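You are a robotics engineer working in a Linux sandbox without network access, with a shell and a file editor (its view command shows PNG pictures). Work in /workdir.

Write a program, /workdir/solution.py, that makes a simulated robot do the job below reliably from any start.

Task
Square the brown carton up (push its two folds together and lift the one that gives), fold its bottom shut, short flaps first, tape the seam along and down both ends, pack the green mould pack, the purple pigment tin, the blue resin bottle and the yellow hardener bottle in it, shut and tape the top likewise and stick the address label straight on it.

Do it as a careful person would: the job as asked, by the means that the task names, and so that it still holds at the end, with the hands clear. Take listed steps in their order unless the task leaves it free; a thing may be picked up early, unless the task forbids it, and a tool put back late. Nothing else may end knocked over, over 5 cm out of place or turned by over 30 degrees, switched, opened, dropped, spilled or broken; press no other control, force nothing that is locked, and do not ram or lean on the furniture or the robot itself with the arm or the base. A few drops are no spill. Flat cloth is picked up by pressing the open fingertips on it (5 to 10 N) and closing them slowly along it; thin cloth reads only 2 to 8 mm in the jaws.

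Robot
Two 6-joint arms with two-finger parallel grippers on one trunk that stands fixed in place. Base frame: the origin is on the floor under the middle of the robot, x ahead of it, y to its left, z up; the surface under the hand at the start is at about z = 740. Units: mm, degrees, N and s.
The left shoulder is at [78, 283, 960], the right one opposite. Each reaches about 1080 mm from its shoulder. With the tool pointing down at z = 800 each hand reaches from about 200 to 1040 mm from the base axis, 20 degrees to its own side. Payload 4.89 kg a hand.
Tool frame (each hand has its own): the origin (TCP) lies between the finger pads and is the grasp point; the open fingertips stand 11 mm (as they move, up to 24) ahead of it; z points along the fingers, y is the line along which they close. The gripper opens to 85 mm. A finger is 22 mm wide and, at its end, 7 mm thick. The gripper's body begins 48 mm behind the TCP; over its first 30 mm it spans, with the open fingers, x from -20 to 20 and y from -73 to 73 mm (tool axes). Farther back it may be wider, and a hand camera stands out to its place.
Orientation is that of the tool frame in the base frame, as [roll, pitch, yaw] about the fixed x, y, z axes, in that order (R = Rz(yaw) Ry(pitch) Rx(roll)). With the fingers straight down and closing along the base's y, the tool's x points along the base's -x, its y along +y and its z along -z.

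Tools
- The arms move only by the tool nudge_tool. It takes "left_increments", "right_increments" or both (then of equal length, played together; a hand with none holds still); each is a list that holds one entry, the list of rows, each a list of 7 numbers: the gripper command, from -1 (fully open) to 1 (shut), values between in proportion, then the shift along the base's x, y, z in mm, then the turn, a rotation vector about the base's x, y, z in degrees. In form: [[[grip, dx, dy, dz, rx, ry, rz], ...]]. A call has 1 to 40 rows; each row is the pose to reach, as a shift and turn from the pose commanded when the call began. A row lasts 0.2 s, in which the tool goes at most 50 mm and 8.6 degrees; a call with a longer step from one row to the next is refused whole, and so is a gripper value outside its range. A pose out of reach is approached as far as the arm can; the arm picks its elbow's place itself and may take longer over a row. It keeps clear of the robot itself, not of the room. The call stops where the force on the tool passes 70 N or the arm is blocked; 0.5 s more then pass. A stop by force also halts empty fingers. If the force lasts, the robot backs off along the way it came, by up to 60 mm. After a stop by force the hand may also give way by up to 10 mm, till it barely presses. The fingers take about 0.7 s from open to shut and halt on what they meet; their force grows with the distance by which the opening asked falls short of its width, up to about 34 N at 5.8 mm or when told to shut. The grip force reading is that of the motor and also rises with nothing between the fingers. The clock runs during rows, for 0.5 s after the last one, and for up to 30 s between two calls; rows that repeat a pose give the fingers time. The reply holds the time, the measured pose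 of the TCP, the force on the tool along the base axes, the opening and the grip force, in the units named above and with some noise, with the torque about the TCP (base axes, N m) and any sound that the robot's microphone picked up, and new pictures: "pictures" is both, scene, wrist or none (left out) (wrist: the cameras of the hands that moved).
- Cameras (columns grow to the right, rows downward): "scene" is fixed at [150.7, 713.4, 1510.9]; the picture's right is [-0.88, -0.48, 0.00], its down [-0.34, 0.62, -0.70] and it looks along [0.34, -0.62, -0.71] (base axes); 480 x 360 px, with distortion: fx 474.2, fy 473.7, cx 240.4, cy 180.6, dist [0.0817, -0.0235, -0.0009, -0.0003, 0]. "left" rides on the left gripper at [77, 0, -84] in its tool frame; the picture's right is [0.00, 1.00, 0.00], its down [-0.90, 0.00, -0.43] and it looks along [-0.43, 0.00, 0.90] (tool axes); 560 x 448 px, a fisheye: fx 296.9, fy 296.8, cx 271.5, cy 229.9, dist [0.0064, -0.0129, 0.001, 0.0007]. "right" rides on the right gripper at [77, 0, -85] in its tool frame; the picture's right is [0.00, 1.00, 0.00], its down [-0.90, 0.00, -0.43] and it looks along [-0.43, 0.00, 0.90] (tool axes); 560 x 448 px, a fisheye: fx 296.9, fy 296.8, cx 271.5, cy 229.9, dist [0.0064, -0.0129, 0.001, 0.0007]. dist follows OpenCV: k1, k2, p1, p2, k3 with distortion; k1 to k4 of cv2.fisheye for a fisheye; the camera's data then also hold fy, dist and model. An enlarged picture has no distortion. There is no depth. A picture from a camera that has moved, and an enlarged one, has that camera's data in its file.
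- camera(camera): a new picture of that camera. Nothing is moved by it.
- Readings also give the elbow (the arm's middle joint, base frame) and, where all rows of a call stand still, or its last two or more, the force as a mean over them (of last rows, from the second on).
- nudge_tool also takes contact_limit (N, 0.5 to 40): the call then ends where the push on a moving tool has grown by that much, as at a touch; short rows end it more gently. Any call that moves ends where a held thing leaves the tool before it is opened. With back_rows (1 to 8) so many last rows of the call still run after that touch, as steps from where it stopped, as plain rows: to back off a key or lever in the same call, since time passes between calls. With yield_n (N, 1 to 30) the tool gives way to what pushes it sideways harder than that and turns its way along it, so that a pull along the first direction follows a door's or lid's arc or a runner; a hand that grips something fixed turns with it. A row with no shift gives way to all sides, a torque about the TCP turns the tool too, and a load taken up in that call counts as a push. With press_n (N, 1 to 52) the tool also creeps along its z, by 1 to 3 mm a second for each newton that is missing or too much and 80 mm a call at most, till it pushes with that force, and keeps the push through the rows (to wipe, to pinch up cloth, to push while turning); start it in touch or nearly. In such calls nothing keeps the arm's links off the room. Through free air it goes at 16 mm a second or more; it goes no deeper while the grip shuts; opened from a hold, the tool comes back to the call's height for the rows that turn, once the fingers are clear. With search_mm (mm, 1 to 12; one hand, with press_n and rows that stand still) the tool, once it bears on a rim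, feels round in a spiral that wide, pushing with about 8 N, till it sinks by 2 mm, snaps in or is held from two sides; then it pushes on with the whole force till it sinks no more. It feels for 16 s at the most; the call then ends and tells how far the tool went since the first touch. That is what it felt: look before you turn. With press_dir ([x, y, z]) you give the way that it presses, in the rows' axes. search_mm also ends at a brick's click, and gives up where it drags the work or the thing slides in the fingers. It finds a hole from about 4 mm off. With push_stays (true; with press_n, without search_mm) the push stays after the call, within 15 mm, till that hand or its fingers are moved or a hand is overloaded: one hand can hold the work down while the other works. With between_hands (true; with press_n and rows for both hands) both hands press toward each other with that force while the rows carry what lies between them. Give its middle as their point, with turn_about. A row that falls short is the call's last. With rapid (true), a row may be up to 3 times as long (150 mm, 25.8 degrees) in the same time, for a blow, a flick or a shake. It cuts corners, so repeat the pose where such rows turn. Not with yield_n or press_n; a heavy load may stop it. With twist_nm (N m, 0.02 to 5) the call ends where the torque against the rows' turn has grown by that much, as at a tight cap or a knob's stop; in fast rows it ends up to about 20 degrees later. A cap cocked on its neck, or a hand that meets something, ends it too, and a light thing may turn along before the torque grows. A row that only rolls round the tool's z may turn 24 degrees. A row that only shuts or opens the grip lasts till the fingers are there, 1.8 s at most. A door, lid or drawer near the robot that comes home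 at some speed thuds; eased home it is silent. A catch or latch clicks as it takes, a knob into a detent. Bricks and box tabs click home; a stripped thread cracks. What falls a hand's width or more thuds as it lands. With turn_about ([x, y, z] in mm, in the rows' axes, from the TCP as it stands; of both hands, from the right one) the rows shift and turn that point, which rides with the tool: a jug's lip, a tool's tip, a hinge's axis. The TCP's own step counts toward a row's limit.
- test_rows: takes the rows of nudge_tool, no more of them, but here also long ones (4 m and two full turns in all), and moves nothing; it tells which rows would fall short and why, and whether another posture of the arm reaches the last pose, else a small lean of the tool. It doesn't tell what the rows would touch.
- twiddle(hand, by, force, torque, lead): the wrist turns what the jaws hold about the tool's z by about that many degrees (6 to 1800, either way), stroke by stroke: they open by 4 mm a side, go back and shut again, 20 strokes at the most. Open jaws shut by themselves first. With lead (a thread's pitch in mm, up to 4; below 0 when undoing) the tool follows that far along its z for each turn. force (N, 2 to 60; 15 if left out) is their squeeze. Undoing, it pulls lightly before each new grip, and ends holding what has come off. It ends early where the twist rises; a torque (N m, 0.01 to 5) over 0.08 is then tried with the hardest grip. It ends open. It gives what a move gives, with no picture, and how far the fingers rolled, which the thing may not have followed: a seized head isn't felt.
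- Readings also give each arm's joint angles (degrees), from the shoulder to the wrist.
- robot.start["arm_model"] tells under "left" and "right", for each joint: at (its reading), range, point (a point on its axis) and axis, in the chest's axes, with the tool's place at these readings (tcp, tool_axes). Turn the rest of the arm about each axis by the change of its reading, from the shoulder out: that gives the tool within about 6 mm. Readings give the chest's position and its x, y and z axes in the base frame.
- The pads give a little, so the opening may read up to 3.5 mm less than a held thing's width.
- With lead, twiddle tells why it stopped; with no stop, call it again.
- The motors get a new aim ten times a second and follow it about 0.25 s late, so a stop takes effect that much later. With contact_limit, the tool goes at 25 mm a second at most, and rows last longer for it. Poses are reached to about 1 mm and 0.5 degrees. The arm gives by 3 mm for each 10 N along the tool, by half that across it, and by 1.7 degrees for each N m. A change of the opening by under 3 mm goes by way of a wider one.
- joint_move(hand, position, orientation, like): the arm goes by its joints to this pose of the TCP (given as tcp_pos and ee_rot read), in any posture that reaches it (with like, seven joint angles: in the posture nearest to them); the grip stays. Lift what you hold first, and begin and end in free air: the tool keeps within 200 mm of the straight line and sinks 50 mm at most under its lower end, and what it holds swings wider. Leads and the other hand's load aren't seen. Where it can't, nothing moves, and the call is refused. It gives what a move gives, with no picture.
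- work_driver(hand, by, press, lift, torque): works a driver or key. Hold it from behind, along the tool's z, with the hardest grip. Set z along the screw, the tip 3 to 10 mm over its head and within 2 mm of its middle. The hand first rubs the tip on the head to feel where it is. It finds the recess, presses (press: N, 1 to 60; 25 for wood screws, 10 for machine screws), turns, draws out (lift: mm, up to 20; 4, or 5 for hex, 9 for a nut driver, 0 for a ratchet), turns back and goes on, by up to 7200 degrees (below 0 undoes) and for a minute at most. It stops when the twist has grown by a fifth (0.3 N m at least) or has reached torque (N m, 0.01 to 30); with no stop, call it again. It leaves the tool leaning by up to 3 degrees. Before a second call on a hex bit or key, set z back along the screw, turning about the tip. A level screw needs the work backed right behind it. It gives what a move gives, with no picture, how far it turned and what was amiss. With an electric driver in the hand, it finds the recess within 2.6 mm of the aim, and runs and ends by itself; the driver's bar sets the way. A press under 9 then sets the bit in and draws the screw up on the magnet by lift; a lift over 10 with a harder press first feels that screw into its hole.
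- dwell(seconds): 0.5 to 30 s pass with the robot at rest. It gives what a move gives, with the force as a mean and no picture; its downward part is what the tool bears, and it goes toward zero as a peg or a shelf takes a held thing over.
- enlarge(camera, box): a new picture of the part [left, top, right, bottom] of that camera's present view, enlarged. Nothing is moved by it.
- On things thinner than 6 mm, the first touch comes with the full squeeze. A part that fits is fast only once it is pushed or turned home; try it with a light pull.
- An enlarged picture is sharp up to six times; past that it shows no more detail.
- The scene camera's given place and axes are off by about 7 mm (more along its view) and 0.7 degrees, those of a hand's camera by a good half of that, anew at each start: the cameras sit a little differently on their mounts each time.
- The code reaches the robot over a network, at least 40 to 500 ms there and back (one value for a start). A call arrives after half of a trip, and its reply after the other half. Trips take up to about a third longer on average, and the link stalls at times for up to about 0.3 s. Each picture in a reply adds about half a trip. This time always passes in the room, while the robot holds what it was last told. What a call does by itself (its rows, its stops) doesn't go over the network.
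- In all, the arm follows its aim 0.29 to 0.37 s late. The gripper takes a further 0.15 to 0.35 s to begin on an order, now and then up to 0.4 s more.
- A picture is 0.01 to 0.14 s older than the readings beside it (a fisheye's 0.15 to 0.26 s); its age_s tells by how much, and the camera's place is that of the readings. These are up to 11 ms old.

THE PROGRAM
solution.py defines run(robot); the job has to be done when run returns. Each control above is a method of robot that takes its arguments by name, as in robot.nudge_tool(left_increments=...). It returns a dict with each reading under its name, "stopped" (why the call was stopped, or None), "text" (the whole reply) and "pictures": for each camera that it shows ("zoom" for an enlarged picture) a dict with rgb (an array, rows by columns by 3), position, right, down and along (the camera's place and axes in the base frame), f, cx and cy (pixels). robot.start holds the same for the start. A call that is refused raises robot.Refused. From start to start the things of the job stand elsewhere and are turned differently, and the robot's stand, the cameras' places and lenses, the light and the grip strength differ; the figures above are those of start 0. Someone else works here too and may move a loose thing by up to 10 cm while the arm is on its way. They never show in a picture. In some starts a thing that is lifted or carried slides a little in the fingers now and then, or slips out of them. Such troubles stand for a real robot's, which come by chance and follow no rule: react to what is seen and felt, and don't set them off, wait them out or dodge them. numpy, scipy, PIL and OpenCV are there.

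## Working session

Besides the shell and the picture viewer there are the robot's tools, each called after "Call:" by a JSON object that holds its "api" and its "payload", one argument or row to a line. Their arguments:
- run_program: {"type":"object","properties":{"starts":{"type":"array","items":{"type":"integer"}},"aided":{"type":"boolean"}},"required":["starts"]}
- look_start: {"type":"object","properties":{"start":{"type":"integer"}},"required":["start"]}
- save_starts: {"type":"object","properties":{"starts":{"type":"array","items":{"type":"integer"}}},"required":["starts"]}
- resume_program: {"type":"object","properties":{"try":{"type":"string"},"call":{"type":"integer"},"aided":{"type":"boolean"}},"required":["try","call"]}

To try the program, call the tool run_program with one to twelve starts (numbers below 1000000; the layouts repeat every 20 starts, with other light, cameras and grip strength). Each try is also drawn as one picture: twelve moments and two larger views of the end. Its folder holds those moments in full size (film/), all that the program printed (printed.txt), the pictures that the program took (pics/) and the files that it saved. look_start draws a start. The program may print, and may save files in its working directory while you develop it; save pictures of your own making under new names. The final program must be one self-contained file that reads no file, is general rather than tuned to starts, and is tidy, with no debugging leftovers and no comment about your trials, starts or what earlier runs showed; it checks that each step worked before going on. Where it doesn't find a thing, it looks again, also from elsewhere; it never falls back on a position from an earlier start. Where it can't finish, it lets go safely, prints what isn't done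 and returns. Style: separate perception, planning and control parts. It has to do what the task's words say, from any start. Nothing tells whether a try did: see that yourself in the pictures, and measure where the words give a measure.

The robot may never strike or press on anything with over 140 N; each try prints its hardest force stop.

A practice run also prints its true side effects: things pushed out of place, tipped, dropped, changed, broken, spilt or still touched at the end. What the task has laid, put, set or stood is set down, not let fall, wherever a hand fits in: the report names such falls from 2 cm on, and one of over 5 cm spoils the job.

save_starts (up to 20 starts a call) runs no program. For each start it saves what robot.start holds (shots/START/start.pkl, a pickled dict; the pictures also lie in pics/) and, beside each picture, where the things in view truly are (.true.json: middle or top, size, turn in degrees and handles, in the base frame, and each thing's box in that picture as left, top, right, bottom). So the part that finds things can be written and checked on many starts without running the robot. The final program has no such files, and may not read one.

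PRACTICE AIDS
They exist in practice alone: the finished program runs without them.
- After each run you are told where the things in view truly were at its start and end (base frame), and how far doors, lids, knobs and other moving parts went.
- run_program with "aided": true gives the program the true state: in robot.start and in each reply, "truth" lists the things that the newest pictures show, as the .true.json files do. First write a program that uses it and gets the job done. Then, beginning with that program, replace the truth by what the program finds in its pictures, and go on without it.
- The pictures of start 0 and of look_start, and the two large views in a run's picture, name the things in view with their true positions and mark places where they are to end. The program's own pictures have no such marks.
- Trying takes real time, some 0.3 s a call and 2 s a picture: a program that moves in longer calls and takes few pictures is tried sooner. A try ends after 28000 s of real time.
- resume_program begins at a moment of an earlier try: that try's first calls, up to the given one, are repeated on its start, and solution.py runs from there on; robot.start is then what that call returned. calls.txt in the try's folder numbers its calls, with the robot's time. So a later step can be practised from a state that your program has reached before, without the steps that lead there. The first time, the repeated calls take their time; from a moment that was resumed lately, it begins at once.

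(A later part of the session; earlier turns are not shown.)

```bash
cd /workdir && cat base.py
```

```text
"""Makes up, packs, tapes and labels a carton with two arms.

The parts, in order: geometry and shapes, perception, planning, control.
Lengths are in mm, angles in degrees and forces in N.
"""
import contextlib
import functools
import itertools
import re

import cv2
import numpy as np
from scipy import ndimage
from scipy.optimize import least_squares
from scipy.spatial import ConvexHull

# ================================================================ geometry

HANDS = ("left", "right")
SIDE = {"left": 1, "right": -1}
OTHER = {"left": "right", "right": "left"}
X, Y, Z = np.eye(3)
TABLE = 740.0


class Failed(Exception):
    """A step cannot be finished."""


def require(condition, complaint):
    if not condition:
        raise Failed(complaint)


def vec(*values):
    return np.array(values, float)


def dot(a, b):
    return (a * b).sum(-1)


def norm(v):
    return np.sqrt(dot(v, v))


def unit(v):
    return v / (norm(v)[..., None] + 1e-12)


def sin(degrees):
    return np.sin(np.radians(degrees))


def cos(degrees):
    return np.cos(np.radians(degrees))


def wrap(degrees, period=360):
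    return (degrees + period / 2) % period - period / 2


def heading(v):
    return np.degrees(np.arctan2(v[..., 1], v[..., 0]))


def level(angle):
    return np.stack([cos(angle), sin(angle), np.zeros_like(angle)], -1)


def turn(vector):
    return cv2.Rodrigues(np.radians(vector))[0]


def rotvec(matrix):
    return np.degrees(cv2.Rodrigues(matrix)[0][:, 0])


def rx(degrees):
    return turn(X * degrees)


def ry(degrees):
    return turn(Y * degrees)


def rz(degrees):
    return turn(Z * degrees)


DOWN = ry(180)


def leaning(tilt):
    """Fingers down and leaning toward -x, with the camera toward +x."""
    return ry(tilt) @ rz(180) @ DOWN


class Frame:
    """A rigid pose. `@` chains frames or maps points out of the frame; `+` and `-` shift it."""

    def __init__(self, p=(0, 0, 0), R=np.eye(3)):
        self.p, self.R = np.array(p, float), R

    def __matmul__(self, other):
        if isinstance(other, Frame):
            return Frame(self.p + self.R @ other.p, self.R @ other.R)
        return self.p + np.asarray(other, float) @ self.R.T

    def __add__(self, shift):
        return Frame(self.p + shift, self.R)

    def __sub__(self, shift):
        return Frame(self.p - shift, self.R)

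    def inverse(self):
        return Frame(-self.R.T @ self.p, self.R.T)

    def turned(self, yaw):
        return Frame(self.p, self.R @ rz(yaw))

    def toward(self, other, part):
        return Frame(self.p + (other.p - self.p) * part, turn(rotvec(other.R @ self.R.T) * part) @ self.R)

    def apart(self, other):
        return norm(other.p - self.p), norm(rotvec(other.R @ self.R.T))

    @property
    def yaw(self):
        return heading(self.R[:, 0])


def on_table(x, y, yaw=0.0, z=TABLE):
    return Frame((x, y, z), rz(yaw))


def moved(pose, move):
    """A pose shifted and turned (x, y, yaw) on the table."""
    return Frame(pose.p + (*move[:2], 0), rz(move[2]) @ pose.R)


def ring(radius, x=0, y=0, count=12):
    return vec(x, y, 0) + radius * level(np.arange(count) * 360 / count)


def patch(xs, ys, z=0.0):
    return np.array([(x, y, z) for x in xs for y in ys], float)


def best_of(options, score, enough=np.inf, patience=np.inf):
    """The option with the highest score, with that score.

    The search ends at one that scores enough; after `patience` options half of that is enough."""
    top, choice = -np.inf, None
    for count, option in enumerate(options):
        value = score(option)
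        if value > top:
            top, choice = value, option
        if top >= enough / (1 + min(count / patience, 1)):
            break
    return choice, top


class Block:
    """A box about a frame's origin, with its upright edges rounded by `blunt`."""

    def __init__(self, frame, size, blunt=0):
        self.frame, self.half, self.blunt = frame, np.array(size, float) / 2, blunt

    def distance(self, points):
        over = np.abs((points - self.frame.p) @ self.frame.R) - self.half
        flat = over[..., :2] + self.blunt
        over = np.stack([norm(np.maximum(flat, 0)) + np.minimum(flat.max(-1), 0) - self.blunt, over[..., 2]], -1)
        return norm(np.maximum(over, 0)) + np.minimum(over.max(-1), 0)

    def top(self):
        return self.corners()[:, 2].max()

    def corners(self):
        return self.frame @ (self.half * list(itertools.product((-1, 1), repeat=3)))

    def balls(self, radius=12):
        """Balls (x, y, z, radius) along the edges."""
        radius = min(radius, self.half.min())
        axes = [np.linspace(radius - h, h - radius, int((h - radius) / 14) + 2) for h in self.half]
        grid = np.stack(np.meshgrid(*axes), -1).reshape(-1, 3)
        grid = np.unique(grid[(np.abs(grid) > self.half - radius - 0.1).sum(1) >= 2], axis=0)
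        return np.column_stack([self.frame @ grid, np.full(len(grid), radius)])


def carried(frame, balls):
    return np.column_stack([frame @ balls[:, :3], balls[:, 3]])


# ================================================================ the robot's shape

UPPER_ARM, FOREARM, ARM_OFFSET, WRIST_LINK, WRIST_TO_TCP, LONGEST_SPAN = 425.0, 392.0, 134.0, 100.0, 242.1, 812.5
JOINT_LOW, JOINT_HIGH = vec(-165, -50, 12, -60, 8, -172), vec(80, 107, 158, 267, 168, 172)
COLUMN = {hand: vec(60, 420 * SIDE[hand], 960) for hand in HANDS}
TRUNK = Block(Frame((20, 0, 600)), (320, 1100, 410))
LINK_BALLS = (3, 4, 9, 4, 11, 3, 4, 5)
EYE = Frame((77, 0, -85), ry(-25.5) @ rz(90))


def tool_pose(reply, hand):
    roll, pitch, yaw = reply[hand + "_ee_rot"]
    return Frame(reply[hand + "_tcp_pos"], rz(yaw) @ ry(pitch) @ rx(roll))


def joints_for(hand, p, R):
    """Joint angles of the elbow-up posture for tool poses (any number at once)."""
    side, z = SIDE[hand], R[..., 2]
    wrist = p - WRIST_TO_TCP * z - COLUMN[hand]
    swing = heading(wrist) + side * np.degrees(np.arcsin(np.clip(ARM_OFFSET / norm(wrist[..., :2]), -1, 1)))
    ahead, normal = level(swing), level(swing + 90)
    link = unit(np.cross(z, normal))
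    end = wrist - WRIST_LINK * link
    u, v = dot(end, ahead), end[..., 2]
    bend = np.degrees(np.arccos(np.clip((u * u + v * v - UPPER_ARM ** 2 - FOREARM ** 2) / (2 * UPPER_ARM * FOREARM), -1, 1)))
    lean = np.degrees(np.arctan2(u, v) - np.arctan2(FOREARM * sin(bend), UPPER_ARM + FOREARM * cos(bend)))
    pitch = wrap(lean + bend - 14 - np.degrees(np.arctan2(dot(link, ahead), link[..., 2]))) + 104
    yaw = 90 + side * np.degrees(np.arctan2(dot(z, normal), dot(z, np.cross(normal, link))))
    roll = side * np.degrees(np.arctan2(dot(np.cross(link, R[..., 0]), z), -dot(link, R[..., 0])))
    return np.stack([-side * swing, lean, bend, pitch, yaw, roll], -1)


def arm_at(hand, q):
    """Tool position, tool axes and the arm's links (start, end, radius) for joint angles."""
    side = SIDE[hand]
    ahead, normal = level(-side * q[..., 0]), level(90 - side * q[..., 0])

    def along(angle):
        return ahead * sin(angle)[..., None] + Z * cos(angle)[..., None]

    base, inward = COLUMN[hand] + 0 * ahead, -side * normal
    elbow = base + UPPER_ARM * along(q[..., 1])
    end = elbow + FOREARM * along(q[..., 1] + q[..., 2])
    link = along(q[..., 1] + q[..., 2] - q[..., 3] + 90)
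    wrist = end + ARM_OFFSET * inward + WRIST_LINK * link
    z = np.cross(normal, link) * sin(q[..., 4:5]) + inward * cos(q[..., 4:5])
    x = -link * cos(q[..., 5:6]) + side * np.cross(z, link) * sin(q[..., 5:6])
    links = [(base - 160 * Z, base + 10 * Z, 62), (base, base + 148 * inward, 62),
             (base + 138 * inward, elbow + 138 * inward, 52), (elbow + 148 * inward, elbow + 7 * inward, 60),
             (elbow + 7 * inward, end + 7 * inward, 42), (end - 8 * inward, end + 70 * inward, 42),
             (wrist - 125 * link, wrist - 50 * link, 46), (wrist - 25 * z, wrist + 100 * z, 43)]
    return wrist + WRIST_TO_TCP * z, np.stack([x, np.cross(z, x), z], -1), links


def tip_reach(opening):
    """How far the fingertips stand ahead of the TCP."""
    return np.sqrt(57.15 ** 2 - (opening / 2 - 4.9) ** 2) - 33


def gripper_balls(opening):
    """The gripper's body, camera and fingers as balls in the tool frame."""
    tip, half = tip_reach(opening), opening / 2
    balls = [(0, 0, -80, 32), (0, 0, -110, 38), (87, 0, -98, 21), (58, 0, -112, 14), (-47, 0, -110, 19)]
    for s in (1, -1):
        balls += [(x, s * (half + 4), tip - z, 6) for x in (-5, 5) for z in (6, 17, 28)]
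        balls += [(0, s * (half + 9), tip - 42, 15), (0, s * (half * 0.7 + 24), tip - 60, 19), (0, s * (44 + half * 0.22), -62, 19)]
    return np.array(balls, float)


def fingertip(point, R, opening, edge=0):
    """Tool pose that puts the fingertips (edge 1 or -1: their edge toward or away from the camera) at a point."""
    return Frame(point - R @ vec(11 * edge, 0, tip_reach(opening)), R)


def ball_gap(a, b):
    """Least gap between two sets of balls, moment by moment."""
    squares = dot(a[..., :3], a[..., :3])[:, :, None] + dot(b[..., :3], b[..., :3])[:, None] - 2 * a[..., :3] @ b[..., :3].swapaxes(1, 2)
    return (np.sqrt(np.maximum(squares, 0)) - a[:, :, None, 3] - b[:, None, :, 3]).min((1, 2))


class Sweep:
    """One arm in a series of tool poses, as balls. Its measures have a value for each pose."""

    def __init__(self, hand, poses, opening, load=None):
        p, R = np.array([pose.p for pose in poses]), np.array([pose.R for pose in poses])
        self.q = joints_for(hand, p, R)
        arm = [np.concatenate([a + (b - a) * t, np.full((len(p), 1), r)], -1)
               for (a, b, r), count in zip(arm_at(hand, self.q)[2], LINK_BALLS) for t in np.linspace(0, 1, count)]
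        tool = gripper_balls(opening) if load is None else np.vstack([gripper_balls(opening), load])
        tool = np.concatenate([p[:, None] + np.einsum("nij,kj->nki", R, tool[:, :3]),
                               np.broadcast_to(tool[:, 3:], (len(p), len(tool), 1))], -1)
        self.balls = np.concatenate([np.stack(arm, 1), tool], 1)

    def links(self, first, last=None):
        return self.balls[:, sum(LINK_BALLS[:first]):last and sum(LINK_BALLS[:last])]

    def ease(self):
        """Margins to the joint limits, the arm's own links, the trunk and the table, on the scale of a gap in mm."""
        body, span = self.links(3)[:, :sum(LINK_BALLS[3:]) + 5], (UPPER_ARM + FOREARM) * cos(self.q[:, 2] / 2)
        return np.min([5 * np.minimum(self.q - JOINT_LOW, JOINT_HIGH - self.q).min(1), (LONGEST_SPAN - span) / 3,
                       2 * (ball_gap(self.links(0, 3), self.links(6)) - 24), ball_gap(self.links(4, 5), self.links(8)) / 2 - 1,
                       self.gaps([TRUNK]), (body[..., 2] - body[..., 3]).min(1) - TABLE], 0)

    @property
    def jumps(self):
        return np.abs(np.diff(self.q, axis=0)).max(initial=0) > 100

    def gaps(self, obstacles, far=60.0):
        """Least gaps to obstacles, up to `far`."""
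        balls = self.links(3)
        gaps, bottoms = np.full(balls.shape[:2], far), balls[..., 2] - balls[..., 3]
        for obstacle in obstacles:
            low = bottoms < obstacle.top + far
            gaps[low] = np.minimum(gaps[low], obstacle.distance(balls[low, :3]) - balls[low, 3])
        return gaps.min(1)


def arm_gap(a, b):
    """Least gap between two arms, less the distance that the robot keeps from an upper arm."""
    return min(ball_gap(a.links(4), b.links(4)).min(), ball_gap(a.links(2, 4), b.links(2)).min() - 48, ball_gap(a.links(4), b.links(2, 4)).min() - 48)


def balls_to(balls, obstacles, far=100.0):
    """Least gap between balls and obstacles, up to `far`."""
    balls = balls.reshape(-1, 4)
    bottoms = balls[:, 2] - balls[:, 3]
    for obstacle in sorted(obstacles, key=lambda obstacle: obstacle.top):
        low = balls[bottoms < obstacle.top + far]
        far = min(far, (obstacle.distance(low[:, :3]) - low[:, 3]).min(initial=far))
    return far


# ================================================================ the things' shapes


class Item:
    """One of the goods. Its frame lies under its foot, with z along it.

    It is held `depth` below its top with the fingers tilted, and may lean on its way to its place on the carton's floor."""

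    def __init__(self, name, colour, width, height, depth, tilt, place, lean=0, square=False, cap=0):
        self.name, self.colour, self.width, self.height, self.square, self.cap = name, colour, width, height, square, cap
        self.depth, self.tilt, self.place, self.lean = depth, tilt, place, lean

    def __str__(self):
        return self.name

    def middle(self, foot):
        return foot @ (Z * self.height / 2)

    def block(self, foot):
        return Block(Frame(self.middle(foot), foot.R), (self.width, self.width, self.height), 0 if self.square else self.width / 2)

    def balls(self, foot):
        if self.square:
            return self.block(foot).balls()
        ends = min(self.width, self.height) / 2
        return carried(foot, np.array([(0, 0, z, self.width / 2) for z in np.linspace(ends, self.height - ends, 3)]))

    def lying(self, x, y, yaw, base=TABLE):
        """Its frame as it lies on its side with its middle over a point."""
        return Frame((x, y, base + self.width / 2), rz(yaw) @ rx(-90)) @ Frame(-Z * self.height / 2)


def stands(foot):
    return foot.R[2, 2] > 0.9


# The tall goods stand where the short flaps pass them as they are creased.
GOODS = (Item("green mould pack", "green", 55, 42, 21, 17, (0, -37), square=True),
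         Item("purple pigment tin", "purple", 41, 32, 19, 8, (-60, 12), lean=21),
         Item("blue resin bottle", "blue", 38, 80, 40, 12, (-11, 45), cap=12),
         Item("yellow hardener bottle", "yellow", 31, 70, 35, 5, (14, 11), cap=12))

BOARD, FLAP = 3.5, 65.0
HALF, HINGE = (95.0, 65.0), (47.0, 51.0)  # of the short and the long walls: distance from the middle, height of the hinges
SHORT, LONG = 0, 1
END, TOP, FLOOR = HALF[SHORT] + BOARD, 53.0, -46.0
OPEN, FOLDED, SHUT, SPLAYED = (0, 0, 0, 0), (86, 42, 86, 42), (90, 90, 90, 90), (0, -58, 0, -58)


class Carton:
    """The erected carton: x along its seam, z toward the end that is being worked on.

    Walls and flaps count round from +x; a flap's angle counts inward from upright."""

    def __init__(self, frame, upper=OPEN, lower=OPEN, skew=0.0):
        self.frame, self.upper, self.lower, self.skew = frame, vec(*upper), vec(*lower), skew

    def changed(self, **changes):
        return Carton(**{**vars(self), **changes})

    def with_flaps(self, kind, angle):
        return self.changed(upper=np.where(np.arange(4) % 2 == kind, angle, self.upper))

    def reversed(self):
        """The same carton, described from its other end."""
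        return Carton(self.frame @ Frame(R=rx(180)), self.lower[[0, 3, 2, 1]], self.upper[[0, 3, 2, 1]], -self.skew)

    def forward(self):
        """The same carton, described with x away from the robot."""
        if self.frame.R[0, 0] >= 0:
            return self
        return Carton(self.frame.turned(180), np.roll(self.upper, 2), np.roll(self.lower, 2), self.skew)

    def wall(self, k):
        """Frame in the middle of a wall's inner face, with x outward."""
        across = HALF[LONG] * vec(sin(self.skew), cos(self.skew), 0)
        middle = (HALF[SHORT] * X, across)[k % 2] * (1 if k < 2 else -1)
        return self.frame @ Frame(middle, rz(90 * k - self.skew * (k % 2 == SHORT)))

    def flap(self, k, end=1):
        hinge = self.wall(k) @ Frame((BOARD / 2, 0, end * HINGE[k % 2]), ry(-end * (self.upper if end > 0 else self.lower)[k]))
        return Block(hinge @ Frame(Z * end * FLAP / 2), (BOARD, 2 * HALF[1 - k % 2] - 4, FLAP))

    def walls(self):
        return [Block(self.wall(k) @ Frame(X * BOARD / 2), (BOARD, 2 * HALF[1 - k % 2] + BOARD, 2 * HINGE[k % 2])) for k in range(4)]

    def panels(self):
        return self.walls() + [self.flap(k, end) for end in (1, -1) for k in range(4)]

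    def hull(self, panels=None):
        corners = self.frame.inverse() @ np.vstack([panel.corners() for panel in panels or self.panels()])
        return Block(self.frame @ Frame((corners.min(0) + corners.max(0)) / 2), np.ptp(corners, axis=0))

    def blocks(self):
        """The carton as an obstacle: its upper flaps and its body, which is hollow while it stands wide open."""
        panels = self.panels()
        return panels[:8] if self.gapes else [self.hull(panels[:4] + panels[8:]), *panels[4:8]]

    @property
    def lies(self):
        return abs(self.frame.R[2, 1]) > 0.7

    @property
    def gapes(self):
        return self.upper[LONG] < -20

    def set_down(self):
        """The same carton at the height at which it rests on the table."""
        return self.changed(frame=self.frame + Z * (TABLE - self.hull().corners()[:, 2].min()))


# The flat carton's frame lies under its middle, with x toward its top and y toward the fold that stays down.
STAYING_FOLD, RISING_FOLD = 157.0, -163.0


def flat_block(flat):
    return Block(flat @ Frame((0, (STAYING_FOLD + RISING_FOLD) / 2, 6)), (232, STAYING_FOLD - RISING_FOLD, 12))


# The gun's frame lies in its middle, with x toward its head and z along the roll's axle.
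GUN_HEIGHT, GUN_WEIGHT, HUB_RADIUS, HUB_FACE = 29.0, vec(0, 0, -4.0), 35.6, 25.0
USUAL_GRIP = Frame((-54.5, -17.5, -5.5), leaning(-35.5))
HANDLE, ROLL, ROLLER, ROLLER_RADIUS = vec(-48, -18, 0), vec(36.5, 8, 0), vec(141.5, -51, 0), 12.0
GUN_BALLS = np.vstack([[(*ROLL + 30 * level(angle), 27) for angle in range(0, 360, 40)], [(x, -18, 0, 16) for x in range(-140, -20, 22)],
                       [(141, -51, z, 13) for z in (-16, 0, 16)], [(100, -35, z, 22) for z in (-8, 8)]])


def gun_blocks(gun):
    return [Block(gun @ Frame(ROLL), (109, 109, 50), 54.5), Block(gun @ Frame(ROLL), (36, 36, 60), 18),
            Block(gun @ Frame((-90, -18, 0)), (126, 22, 36)), Block(gun @ Frame((105, -30, 0), rz(-30)), (104, 56, 58), 14)]


# The label's frame lies on the table under its middle, with x toward the feeder; the leaflet's at its foot, with x to the back.
LABEL_HEIGHT, LABEL_PART, PINCH = 75.0, 100 / 3, 13.0
HELD_LABEL_BALLS = np.array([(x, 0, z, 12) for x in (-16, 16) for z in (35, 60, 85, 105)], float)


def feeder_blocks(label):
    return [Block(label @ Frame((80, 0, 37)), (140, 72, 74)), Block(label @ Frame((100, 0, 68)), (100, 72, 136))]


def label_block(label):
    return Block(label @ Frame(Z * LABEL_HEIGHT), (100, 54, 6))


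def pinched_label(tool):
    """The frame of a label that stands straight out of shut fingers, face up."""
    ahead, up = tool.R[:, 2], tool.R[:, 1] * np.sign(tool.R[2, 1])
    return Frame(tool.p + (tip_reach(0) - PINCH + 50) * ahead, np.column_stack([ahead, np.cross(up, ahead), up]))


def leaflet_blocks(leaflet):
    """The leaning board, and the wall behind it."""
    return [Block(leaflet @ Frame((104, 0, 132), ry(36)), (14, 424, 330)), Block(leaflet @ Frame((305, 0, 500)), (200, 3000, 1000))]


class Bench:
    """What is known of the table and of the things on it."""

    def __init__(self, fixed, table, flat, gun, label, goods):
        self.fixed, self.table, self.flat, self.gun, self.label, self.goods = fixed, table, flat, gun, label, goods
        self.carton, self.taken, self.packed = None, set(), set()

    def pose(self, thing):
        """Where a thing is: one of the goods, or "carton", "gun" or "label"."""
        return {**self.goods, "carton": self.carton.frame if self.carton else self.flat, "gun": self.gun, "label": self.label}[thing]

    def put(self, thing, pose):
        if thing in GOODS:
            self.goods[thing] = pose
        elif thing == "carton" and self.carton:
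            self.goods.update({item: pose @ self.carton.frame.inverse() @ foot for item, foot in self.goods.items() if self.inside(item)})
            self.carton = self.carton.changed(frame=pose)
        else:
            setattr(self, "flat" if thing == "carton" else thing, pose)

    def floors(self, point):
        """The heights on which a thing may rest at a point: the table's, or else those of the open carton's floor and of the goods on it."""
        if self.carton and self.carton.gapes and (np.abs(self.carton.frame.inverse() @ point)[:2] < HALF).all():
            return [self.carton.frame.p[2] + FLOOR + rise for rise in (-1, 19, 39)]
        return [TABLE]

    def inside(self, item):
        return self.floors(item.middle(self.goods[item]))[0] > TABLE

    def movable(self, *leaving):
        """The goods that could be moved aside, but for some."""
        return [item for item in GOODS if item not in (*leaving, *self.taken) and not self.inside(item)]

    def obstacles(self, *without):
        things = {item: [item.block(foot)] for item, foot in self.goods.items()}
        things.update(gun=gun_blocks(self.gun), label=[label_block(self.label)],
                      carton=self.carton.blocks() if self.carton else [flat_block(self.flat)])
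        return self.fixed + [block for name, blocks in things.items() if name not in {*without, *self.taken} for block in blocks]

    def supports(self, points):
        """Whether points lie over the part of the table that is known to be there."""
        return (points[..., :2] @ self.table[:, :2].T + self.table[:, 2]).max() <= 0
```

```bash
cd /workdir && sed -n 1,380p plan.py
```

```text
from base import *

# ================================================================ planning: room for the arms

ROOMY, TIGHT = 20.0, 6.0
RESTS = {hand: [Frame((x, y * SIDE[hand], 1100), DOWN) for x, y in ((480, 330), (450, 480), (420, 620), (330, 760), (150, 860))] for hand in HANDS}
RESTING = {hand: [Sweep(hand, [pose], 85) for pose in RESTS[hand][::-1]] for hand in HANDS}


def densify(paths, step, angle):
    """Waypoints of one or both hands, filled in evenly and in step."""
    dense = {hand: [path[0]] for hand, path in paths.items()}
    for k in range(1, len(next(iter(paths.values())))):
        count = max(max(d / step, a / angle) for d, a in (path[k - 1].apart(path[k]) for path in paths.values()))
        count = max(1, int(np.ceil(count - 1e-6)))
        for hand, path in paths.items():
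            dense[hand] += [path[k - 1].toward(path[k], i / count) for i in range(1, count)] + [path[k]]
    return dense


class Motion:
    """Waypoints of one or both hands in named stages, with the jaws' openings and what the hands carry."""

    def __init__(self, openings, loads=None, **stages):
        self.openings, self.loads, self.stages = openings, loads or {}, stages
        self.paths = {hand: [pose for stage in stages.values() for pose in stage[hand]] for hand in openings}
        self.start = {hand: path[0] for hand, path in self.paths.items()}
        self.freight = np.zeros((0, 4))

    def __getitem__(self, stage):
        return self.stages[stage]

    def sweeps(self):
        dense = densify(self.paths, 40, 15)
        return {hand: Sweep(hand, path, self.openings[hand], self.loads.get(hand)) for hand, path in dense.items()}

    def ease(self):
        """The room that the robot leaves itself. An idle arm is taken to be as far out of the way as it can."""
        sweeps, hand = self.sweeps.values(), next(iter(self.sweeps))
        if any(sweep.jumps for sweep in sweeps):
            return -1000.0
        others = [self.sweeps[OTHER[hand]]] if len(sweeps) == 2 else RESTING[OTHER[hand]]
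        return 2 * min(*(sweep.ease().min() for sweep in sweeps), best_of(others, lambda other: arm_gap(self.sweeps[hand], other), 23)[1])

    @property
    def balls(self):
        return np.vstack([sweep.links(2).reshape(-1, 4) for sweep in self.sweeps.values()] + [self.freight])

    def room(self, obstacles):
        return balls_to(self.balls, obstacles, min(self.ease, 45)) if self.ease > 0 else self.ease


def roomiest(motions, obstacles, enough=ROOMY):
    motion, room = best_of(motions, lambda motion: motion.room(obstacles), enough)
    motion.margin = room
    return motion


class Series(list):
    """Motions that follow one another."""

    @property
    def margin(self):
        return min(motion.margin for motion in self)

    @property
    def balls(self):
        return np.vstack([motion.balls for motion in self])

    @property
    def start(self):
        return self[0].start

    @property
    def openings(self):
        return self[0].openings


def sparing(planner):
    """A plan that keeps clear of the goods if there is room for one, else one that takes no notice of them.

    A planner's arguments name the things that it may disregard."""
    plan = planner()
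    return plan if plan.margin >= 12 else max(plan, planner(*GOODS), key=lambda option: option.margin)


def thin_out(paths, step=47.0, angle=8.3):
    """Resamples paths evenly, leaving out their start."""
    count = len(next(iter(paths.values())))
    lengths = [max(max(d / step, a / angle) for d, a in (path[k].apart(path[k + 1]) for path in paths.values())) for k in range(count - 1)]
    marks = np.concatenate([[0], np.cumsum(np.maximum(lengths, 1e-6))])
    places = np.interp(np.linspace(0, marks[-1], int(marks[-1]) + 2), marks, np.arange(count)).clip(0, count - 1 - 1e-9)[1:]
    return {hand: [path[int(s)].toward(path[int(s) + 1], s % 1) for s in places] for hand, path in paths.items()}


def joint_line(hand, start, end):
    """Poses along a straight line in joint space."""
    q0, q1 = (joints_for(hand, pose.p, pose.R) for pose in (start, end))
    p, R, _ = arm_at(hand, q0 + (q1 - q0) * np.linspace(0, 1, 13)[1:-1, None])
    return [start, *map(Frame, p, R), end]


def straight_line(hand, start, end):
    return [start.toward(end, part) for part in np.linspace(0, 1, 13)]


def plan_travel(starts, goals, openings, loads, obstacles):
    """A way through free air; a hand without a goal stands still. Returns None if there is none."""
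    def motion(paths):
        count = len(next(iter(paths.values())))
        return Motion(openings, loads, way={hand: paths.get(hand, [starts[hand]] * count) for hand in HANDS})

    first, last = (motion({hand: [poses[hand]] for hand in goals}) for poses in (starts, goals))
    if last.ease <= 0:
        return None
    wanted = min(32.0, first.room(obstacles), last.room(obstacles)) - 2
    rises = ((0, 0), (60, 60), (0, 120), (120, 0), (140, 140), (0, 240), (240, 0), (240, 240))
    ways = (motion({hand: [starts[hand], *line(hand, starts[hand] + rise * Z, goal + fall * Z), goal] for hand, goal in goals.items()})
            for rise, fall in rises for line in (straight_line, joint_line))
    way = roomiest(ways, obstacles, wanted)
    return thin_out({hand: way.paths[hand] for hand in goals}) if way.margin >= min(wanted, 10.0) else None


def plan_trip(starts, goals, openings, loads, obstacles, together):
    """Ways that bring hands to their goals: both at once, or else in turn, or else by way of poses at the sides."""
    wide = {hand: RESTS[hand][2] for hand in HANDS}
    trips = [[goals]] * together + [[{hand: goals[hand]} for hand in order] for order in itertools.permutations(goals) if len(goals) > 1 or not together]
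    trips += [[{hand: wide[hand]}, {OTHER[hand]: goals[OTHER[hand]]}, {hand: goals.get(hand, wide[hand])}] for hand in HANDS if OTHER[hand] in goals]
    for trip in trips + [[wide, goals]]:
        ways, poses = [], dict(starts)
        for leg in trip:
            ways.append(plan_travel(poses, leg, openings, loads, obstacles))
            poses.update(leg)
            if ways[-1] is None:
                break
        else:
            return ways
    raise Failed("there is no free way for the hands")


def plan_rest(hand, present, busy, obstacles):
    """A pose in which a hand is out of the way of the other's motions; its present one if that will do."""
    def room(pose):
        sweep = Sweep(hand, [pose], 85)
        return min(sweep.gaps(obstacles)[0] + 50, ball_gap(sweep.links(2), busy.balls[None])[0], 2 * arm_gap(sweep, busy.sweeps[OTHER[hand]]))

    return best_of([present, *RESTS[hand]], room, 90)[0]


def viewpoint(eye, target, facing, above=8):
    """Tool pose that puts the hand's camera at `eye`, with the target a little above the picture's middle.

    `facing` is the heading from the camera toward the fingers."""
    along, ahead = unit(target - eye), level(facing)
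    right = unit(np.cross(ahead + Z * dot(ahead, along), along))
    return Frame(eye, np.column_stack([right, np.cross(along, right), along]) @ rx(-above)) @ EYE.inverse()


def plan_survey(shift):
    """Poses from which the two hands look over the whole bench."""
    stations = (((330, 270, 1230), (520, 200), 0), ((560, 420, 1220), (600, 130), -70), ((680, 300, 1230), (560, 180), -130),
                ((620, 400, 1180), (620, 250), -20), ((470, 50, 1160), (470, 50), -20), ((420, 330, 1160), (760, 220), 10))

    def pose(hand, eye, target, facing):
        mirror = vec(1, SIDE[hand], 1)
        return viewpoint((eye + shift) * mirror, vec(*target, TABLE) * mirror, facing * SIDE[hand])

    return [{"left": pose("left", *stations[i]), "right": pose("right", *stations[j])} for i, j in enumerate((0, 1, 2, 4, 3, 5))]


def plan_look(hand, target, bearing, obstacles, reaches=(230, 170, 110), rise=290):
    """A pose from which a hand looks down on a point, from about a bearing."""
    def pose(bearing, reach, twist):
        return viewpoint(target + reach * level(bearing) + rise * Z, target, bearing + 180 + twist)

    return roomiest((Motion({hand: 85}, view={hand: [pose(bearing + off, reach, twist)]})
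                     for reach in reaches for off in (0, 12, -12, 25, -25) for twist in (0, 30, -30)), obstacles, 40)


def plan_end_looks(carton, obstacles):
    """Looks of the left hand at the carton's far end and of the right hand at its near end."""
    return [plan_look(hand, carton.wall(wall) @ (25 * Z), carton.wall(wall).yaw + 20, obstacles, (140, 115, 90), 200) for hand, wall in zip(HANDS, (0, 2))]


def joined(looks):
    """The looks for which there is room, as one if the hands can take them at the same time."""
    looks = [look for look in looks if look.margin > TIGHT]
    if len(looks) < 2:
        return looks
    both = Motion(dict.fromkeys(HANDS, 85), view={hand: path for look in looks for hand, path in look.paths.items()})
    return [both] if both.ease > TIGHT else looks


# ================================================================ planning: making up the carton


SLIDE = 125.0  # how far the carton slides toward the lifting hand as it opens


def squaring(flat, holder, lifter, height):
    """One hand backs the fold that stays down, the other squeezes the rising fold and lifts it past upright."""
    def hold(y, z, tilt=8):
        return flat @ fingertip(vec(0, STAYING_FOLD + y, z + 0.6), rz(90) @ leaning(tilt), 40, -1)

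    def lift(y, z):
        return flat @ fingertip(vec(0, RISING_FOLD + y, z + 0.6 + height * np.interp(z, (20, 60), (1, 0))), rz(90) @ leaning(-8), 40, 1)

    def arc(angle, radius, lead=0):
        return lift(130 - SLIDE * (1 - cos(min(angle, 90))) - radius * cos(angle) + lead, 4 + radius * sin(angle))

    def backing(angle, squeeze):
        tilt = np.interp(angle, (55, 107), (8, 42))
        z = 0.6 + 22 * sin(tilt) + np.interp(angle, (60, 100), (0, 4))
        wall = (z - 4) / np.tan(np.radians(angle)) if angle > 65 else 0
        return hold(1 - SLIDE * (1 - cos(min(angle, 90))) - squeeze + np.interp(angle, (60, 90), (0, 2)) - wall, z, tilt)

    def rising(steps):
        return {holder: [backing(*step) for step in steps],
                lifter: [arc(angle, np.interp(angle, (30, 70, 90, 107), (134, 132, 130, 129)), squeeze) for angle, squeeze in steps]}

    last, out = backing(107, 0), flat.R[:, 1]
    aside = Frame(last.p + 130 * out + 220 * Z, hold(0, 0, 25).R)
    motion = Motion({holder: 40, lifter: 40},
                    down={holder: [hold(9, 100), hold(9, 14)], lifter: [lift(-9, 100), lift(-9, 14)]},
                    squeeze={holder: [hold(y, 3.6) for y in (9, 1, -11)], lifter: [lift(y, 8) for y in (-9, -1, 11)]},
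                    open=rising([(8, 11), (14, 10), (20, 7), (30, 3)]),
                    rise=rising([(40, 1)] + [(angle, 0) for angle in (50, 60, 70, 80, 90, 99, 107)]),
                    hand_over={holder: [last, last + 7 * out + 14 * Z, last + 30 * out + 70 * Z, aside], lifter: [arc(110, 128, 1)] * 4},
                    over={holder: [aside] * 3, lifter: [arc(116, 129, 4), arc(123, 130, 8), arc(129, 131, 10)]},
                    press={holder: [aside], lifter: [arc(142, 131, 10)]},
                    back={holder: [aside] * 6, lifter: [arc(125, 131, 8), arc(115, 132, 6), arc(105, 133, 4), arc(95, 135, 2), arc(88, 150), arc(88, 190)]})
    motion.holder, motion.lifter, motion.freight = holder, lifter, squared(flat).hull().balls(4) + (0, 0, 0, -4)
    return motion


def plan_squaring(flat, obstacles, height=0.0):
    """`height` raises the place at which the lifting fingers meet their fold."""
    return roomiest((squaring(flat, hand, OTHER[hand], height) for hand in HANDS), obstacles)


def squared(flat):
    """The carton as it lies after squaring, described from its bottom."""
    return Carton(flat @ Frame((0, 78 - SLIDE, HALF[LONG] + BOARD), ry(-90) @ rz(90)))


def plan_drag(flat, goal, obstacles):
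    """The open fingertips of one hand press on the flat carton and slide it."""
    places = [flat.toward(goal, part) for part in (0.25, 0.5, 0.75, 1)]

    def dragging(hand, yaw):
        grip = fingertip(vec(0, 0, 9), rz(yaw) @ DOWN, 85)
        motion = Motion({hand: 85}, down={hand: [flat @ grip + 110 * Z, flat @ grip + 12 * Z]},
                        slide={hand: [place @ grip for place in places]}, up={hand: [goal @ grip + 110 * Z]})
        motion.hand, motion.freight = hand, np.vstack([flat_block(place).balls(2) for place in places[1:]])
        return motion

    return roomiest((dragging(hand, yaw) for hand in HANDS for yaw in (0, 90, -90)), obstacles)


def plan_flat_place(bench, enough=8):
    """The flat carton's place if it can be squared and taken up there, or else the nearest such place to which it can slide."""
    obstacles, rim = bench.obstacles("carton", *GOODS), flat_block(Frame()).balls(2)
    least_gap = min(balls_to(carried(bench.flat, rim), obstacles) - 1, 10)

    def room(goal):
        if min(balls_to(carried(bench.flat.toward(goal, part), rim), obstacles) for part in (0.3, 0.6, 1)) < least_gap:
            return -np.inf
        margin = plan_squaring(goal, obstacles).margin
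        if margin < TIGHT or not bench.supports(goal @ patch((-60, 60), (-150, 150), 0)):
            return min(margin, 0)
        return min(margin, plan_carry(squared(goal), squared(goal), obstacles).margin)

    if room(bench.flat) >= enough:
        return bench.flat
    moves = itertools.product(range(-90, 91, 15), range(-90, 91, 15), (0, -12, 12, -24, 24))
    moves = sorted(moves, key=lambda move: np.hypot(*move[:2]) + 3 * abs(move[2]))
    return best_of((moved(bench.flat, move) for move in moves[:400]), room, 18)[0]


class Carry:
    """Both hands squeeze a pair of walls, the left one `wall`, and carry the carton to a new pose."""

    def __init__(self, start, goal, wall, pitch, tilt):
        self.start, self.goal, self.grip = start, goal, Frame(start.frame.p, rz(start.wall(wall).yaw - 90))
        self.end = goal.frame @ start.frame.inverse() @ self.grip
        self.yaw = wrap(heading(self.end.R[:, 1]) - heading(self.grip.R[:, 1]))
        self.roll = rotvec(self.grip.R.T @ rz(-self.yaw) @ self.end.R)[1]
        self.sides = {hand: Frame(R=ry(pitch - self.roll / 2) @ rz(90 * SIDE[hand])) for hand in HANDS}
        self.touch = fingertip(X * (HALF[wall % 2] + BOARD), leaning(tilt), 60, -1)

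    @property
    def squares(self):
        """Whether the fingertips lie across the carton's folds, so that the squeeze keeps it square."""
        return abs(dot((self.grip @ self.sides["left"]).R[:, 1], self.start.frame.R[:, 2])) < cos(17)

    def hands(self, *steps):
        """The hands' poses for poses of the carton, each with the gap to its walls."""
        return {hand: [pose @ side @ (self.touch + gap * X) for pose, gap in steps] for hand, side in self.sides.items()}

    def motion(self, height):
        grip, end, hands = self.grip, self.end, self.hands
        hull = self.start.hull()
        hull = Block(grip.inverse() @ hull.frame, 2 * hull.half)
        corners, balls = hull.corners(), hull.balls(6)

        def aloft(part):
            R = rz(self.yaw * part) @ grip.R @ ry(self.roll * part)
            return Frame((*(grip.p + (end.p - grip.p) * part)[:2], max(height, TABLE + 14 - (corners @ R[2]).min())), R)

        flight = [aloft(part) for part in np.linspace(0, 1, 10)] + [end + 6 * Z]
        motion = Motion({hand: 60 for hand in HANDS}, near=hands((grip + 90 * Z, 35), (grip, 16)), squeeze=hands((grip, -3.5)),
                        carry=hands(*((pose, -3.5) for pose in flight)), off=hands((end, 16)), away=hands((end + 110 * Z, 40)))
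        motion.freight, motion.goal = np.vstack([carried(pose, balls) for pose in flight[::2]]), self.goal
        return motion


def room_at_ends(carries, obstacles):
    """For each of some carries, the room that the hands have where they take hold and where they let go."""
    ends = [carry.hands((carry.grip, 16), (carry.end, 16)) for carry in carries]
    sweeps = [Sweep(hand, [pose for end in ends for pose in end[hand]], 60) for hand in HANDS]
    return np.min([np.minimum(2 * sweep.ease(), sweep.gaps(obstacles, ROOMY + 5)) for sweep in sweeps], 0).reshape(-1, 2).min(1)


def plan_carry(start, goal, obstacles):
    """The best carry by a pair of walls that are upright at both its ends."""
    walls = [k for k in range(4) if max(abs(carton.wall(k).R[2, 0]) for carton in (start, goal)) < 0.5 and start.wall(k).R[1, 0] > -0.5]
    walls.sort(key=lambda k: -start.wall(k).R[1, 0] - goal.wall(k).R[1, 0])
    carries = [Carry(start, goal, wall, pitch, tilt) for tilt in (25, 35) for wall in walls for pitch in (10, 0, 20, -8, -15, -22, 30)]
    carries = [carry for carry in carries if carry.squares]
    best = None
    for room, carry in sorted(zip(room_at_ends(carries, obstacles), carries), key=lambda option: -option[0]):
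        if best and (best.margin >= min(room - 1, ROOMY) or room < 0):
            break
        motion = roomiest(map(carry.motion, (0, 900, 955) if room > 0 else (0,)), obstacles, min(room - 1, ROOMY))
        best = motion if best is None or motion.margin > best.margin else best
    return best


def plan_carries(start, routes, obstacles):
    """The carries along the best of several series of places."""
    def carries(route):
        series = Series()
        for before, after in zip([start, *route], route):
            series.append(plan_carry(before, after, obstacles))
            if series.margin < 0:
                break
        return series

    return best_of(map(carries, routes), lambda series: series.margin, 15)[0]


def plan_standing_up(tube, spot, obstacles):
    """The carries by which the squared carton comes to stand bottom up at the work spot."""
    def standing(place, yaw):
        return Carton(on_table(*place[:2], yaw)).set_down()

    def lying(place, yaw):
        return tube.changed(frame=Frame((*place[:2], tube.frame.p[2]), rz(yaw - tube.frame.yaw) @ tube.frame.R))

    side, here = np.sign(sin(tube.frame.yaw)), tube.frame.p
    ends = [standing(spot.p, spot.yaw + half) for half in (0, 180)]
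    middles = [(place, side * 90 + yaw) for place in (spot.p, (spot.p + here) / 2, here) for yaw in (0, -20, 20)]
    routes = [[end] for end in ends if abs(wrap(end.frame.yaw - tube.frame.yaw)) < 35]
    routes += [[standing(*middle), end] for middle in middles for end in ends if abs(wrap(middle[1] - tube.frame.yaw)) < 60]
    routes += [[standing(place, yaw), standing(place, yaw + 0.6 * wrap(end.frame.yaw - yaw)), end] for place, yaw in middles[::3] for end in ends]
    routes += [[lying(*middle), standing(*middle), end] for middle in middles[:3] for end in ends]
    return plan_carries(tube, routes, obstacles)


def plan_turning_over(carton, spot, obstacles):
    """The two quarter turns that bring the carton's other end up at a spot."""
    start = on_table(*carton.frame.p[:2], carton.frame.yaw)

    def route(way, ahead):
        return [carton.changed(frame=start.toward(spot, part) @ Frame(X * shift, ry(180 * way * part))).set_down() for part, shift in ((0.5, ahead), (1, 0))]

    return plan_carries(carton, (route(way, ahead) for way in (1, -1) for ahead in (25, 0, 55, -30)), obstacles)
```

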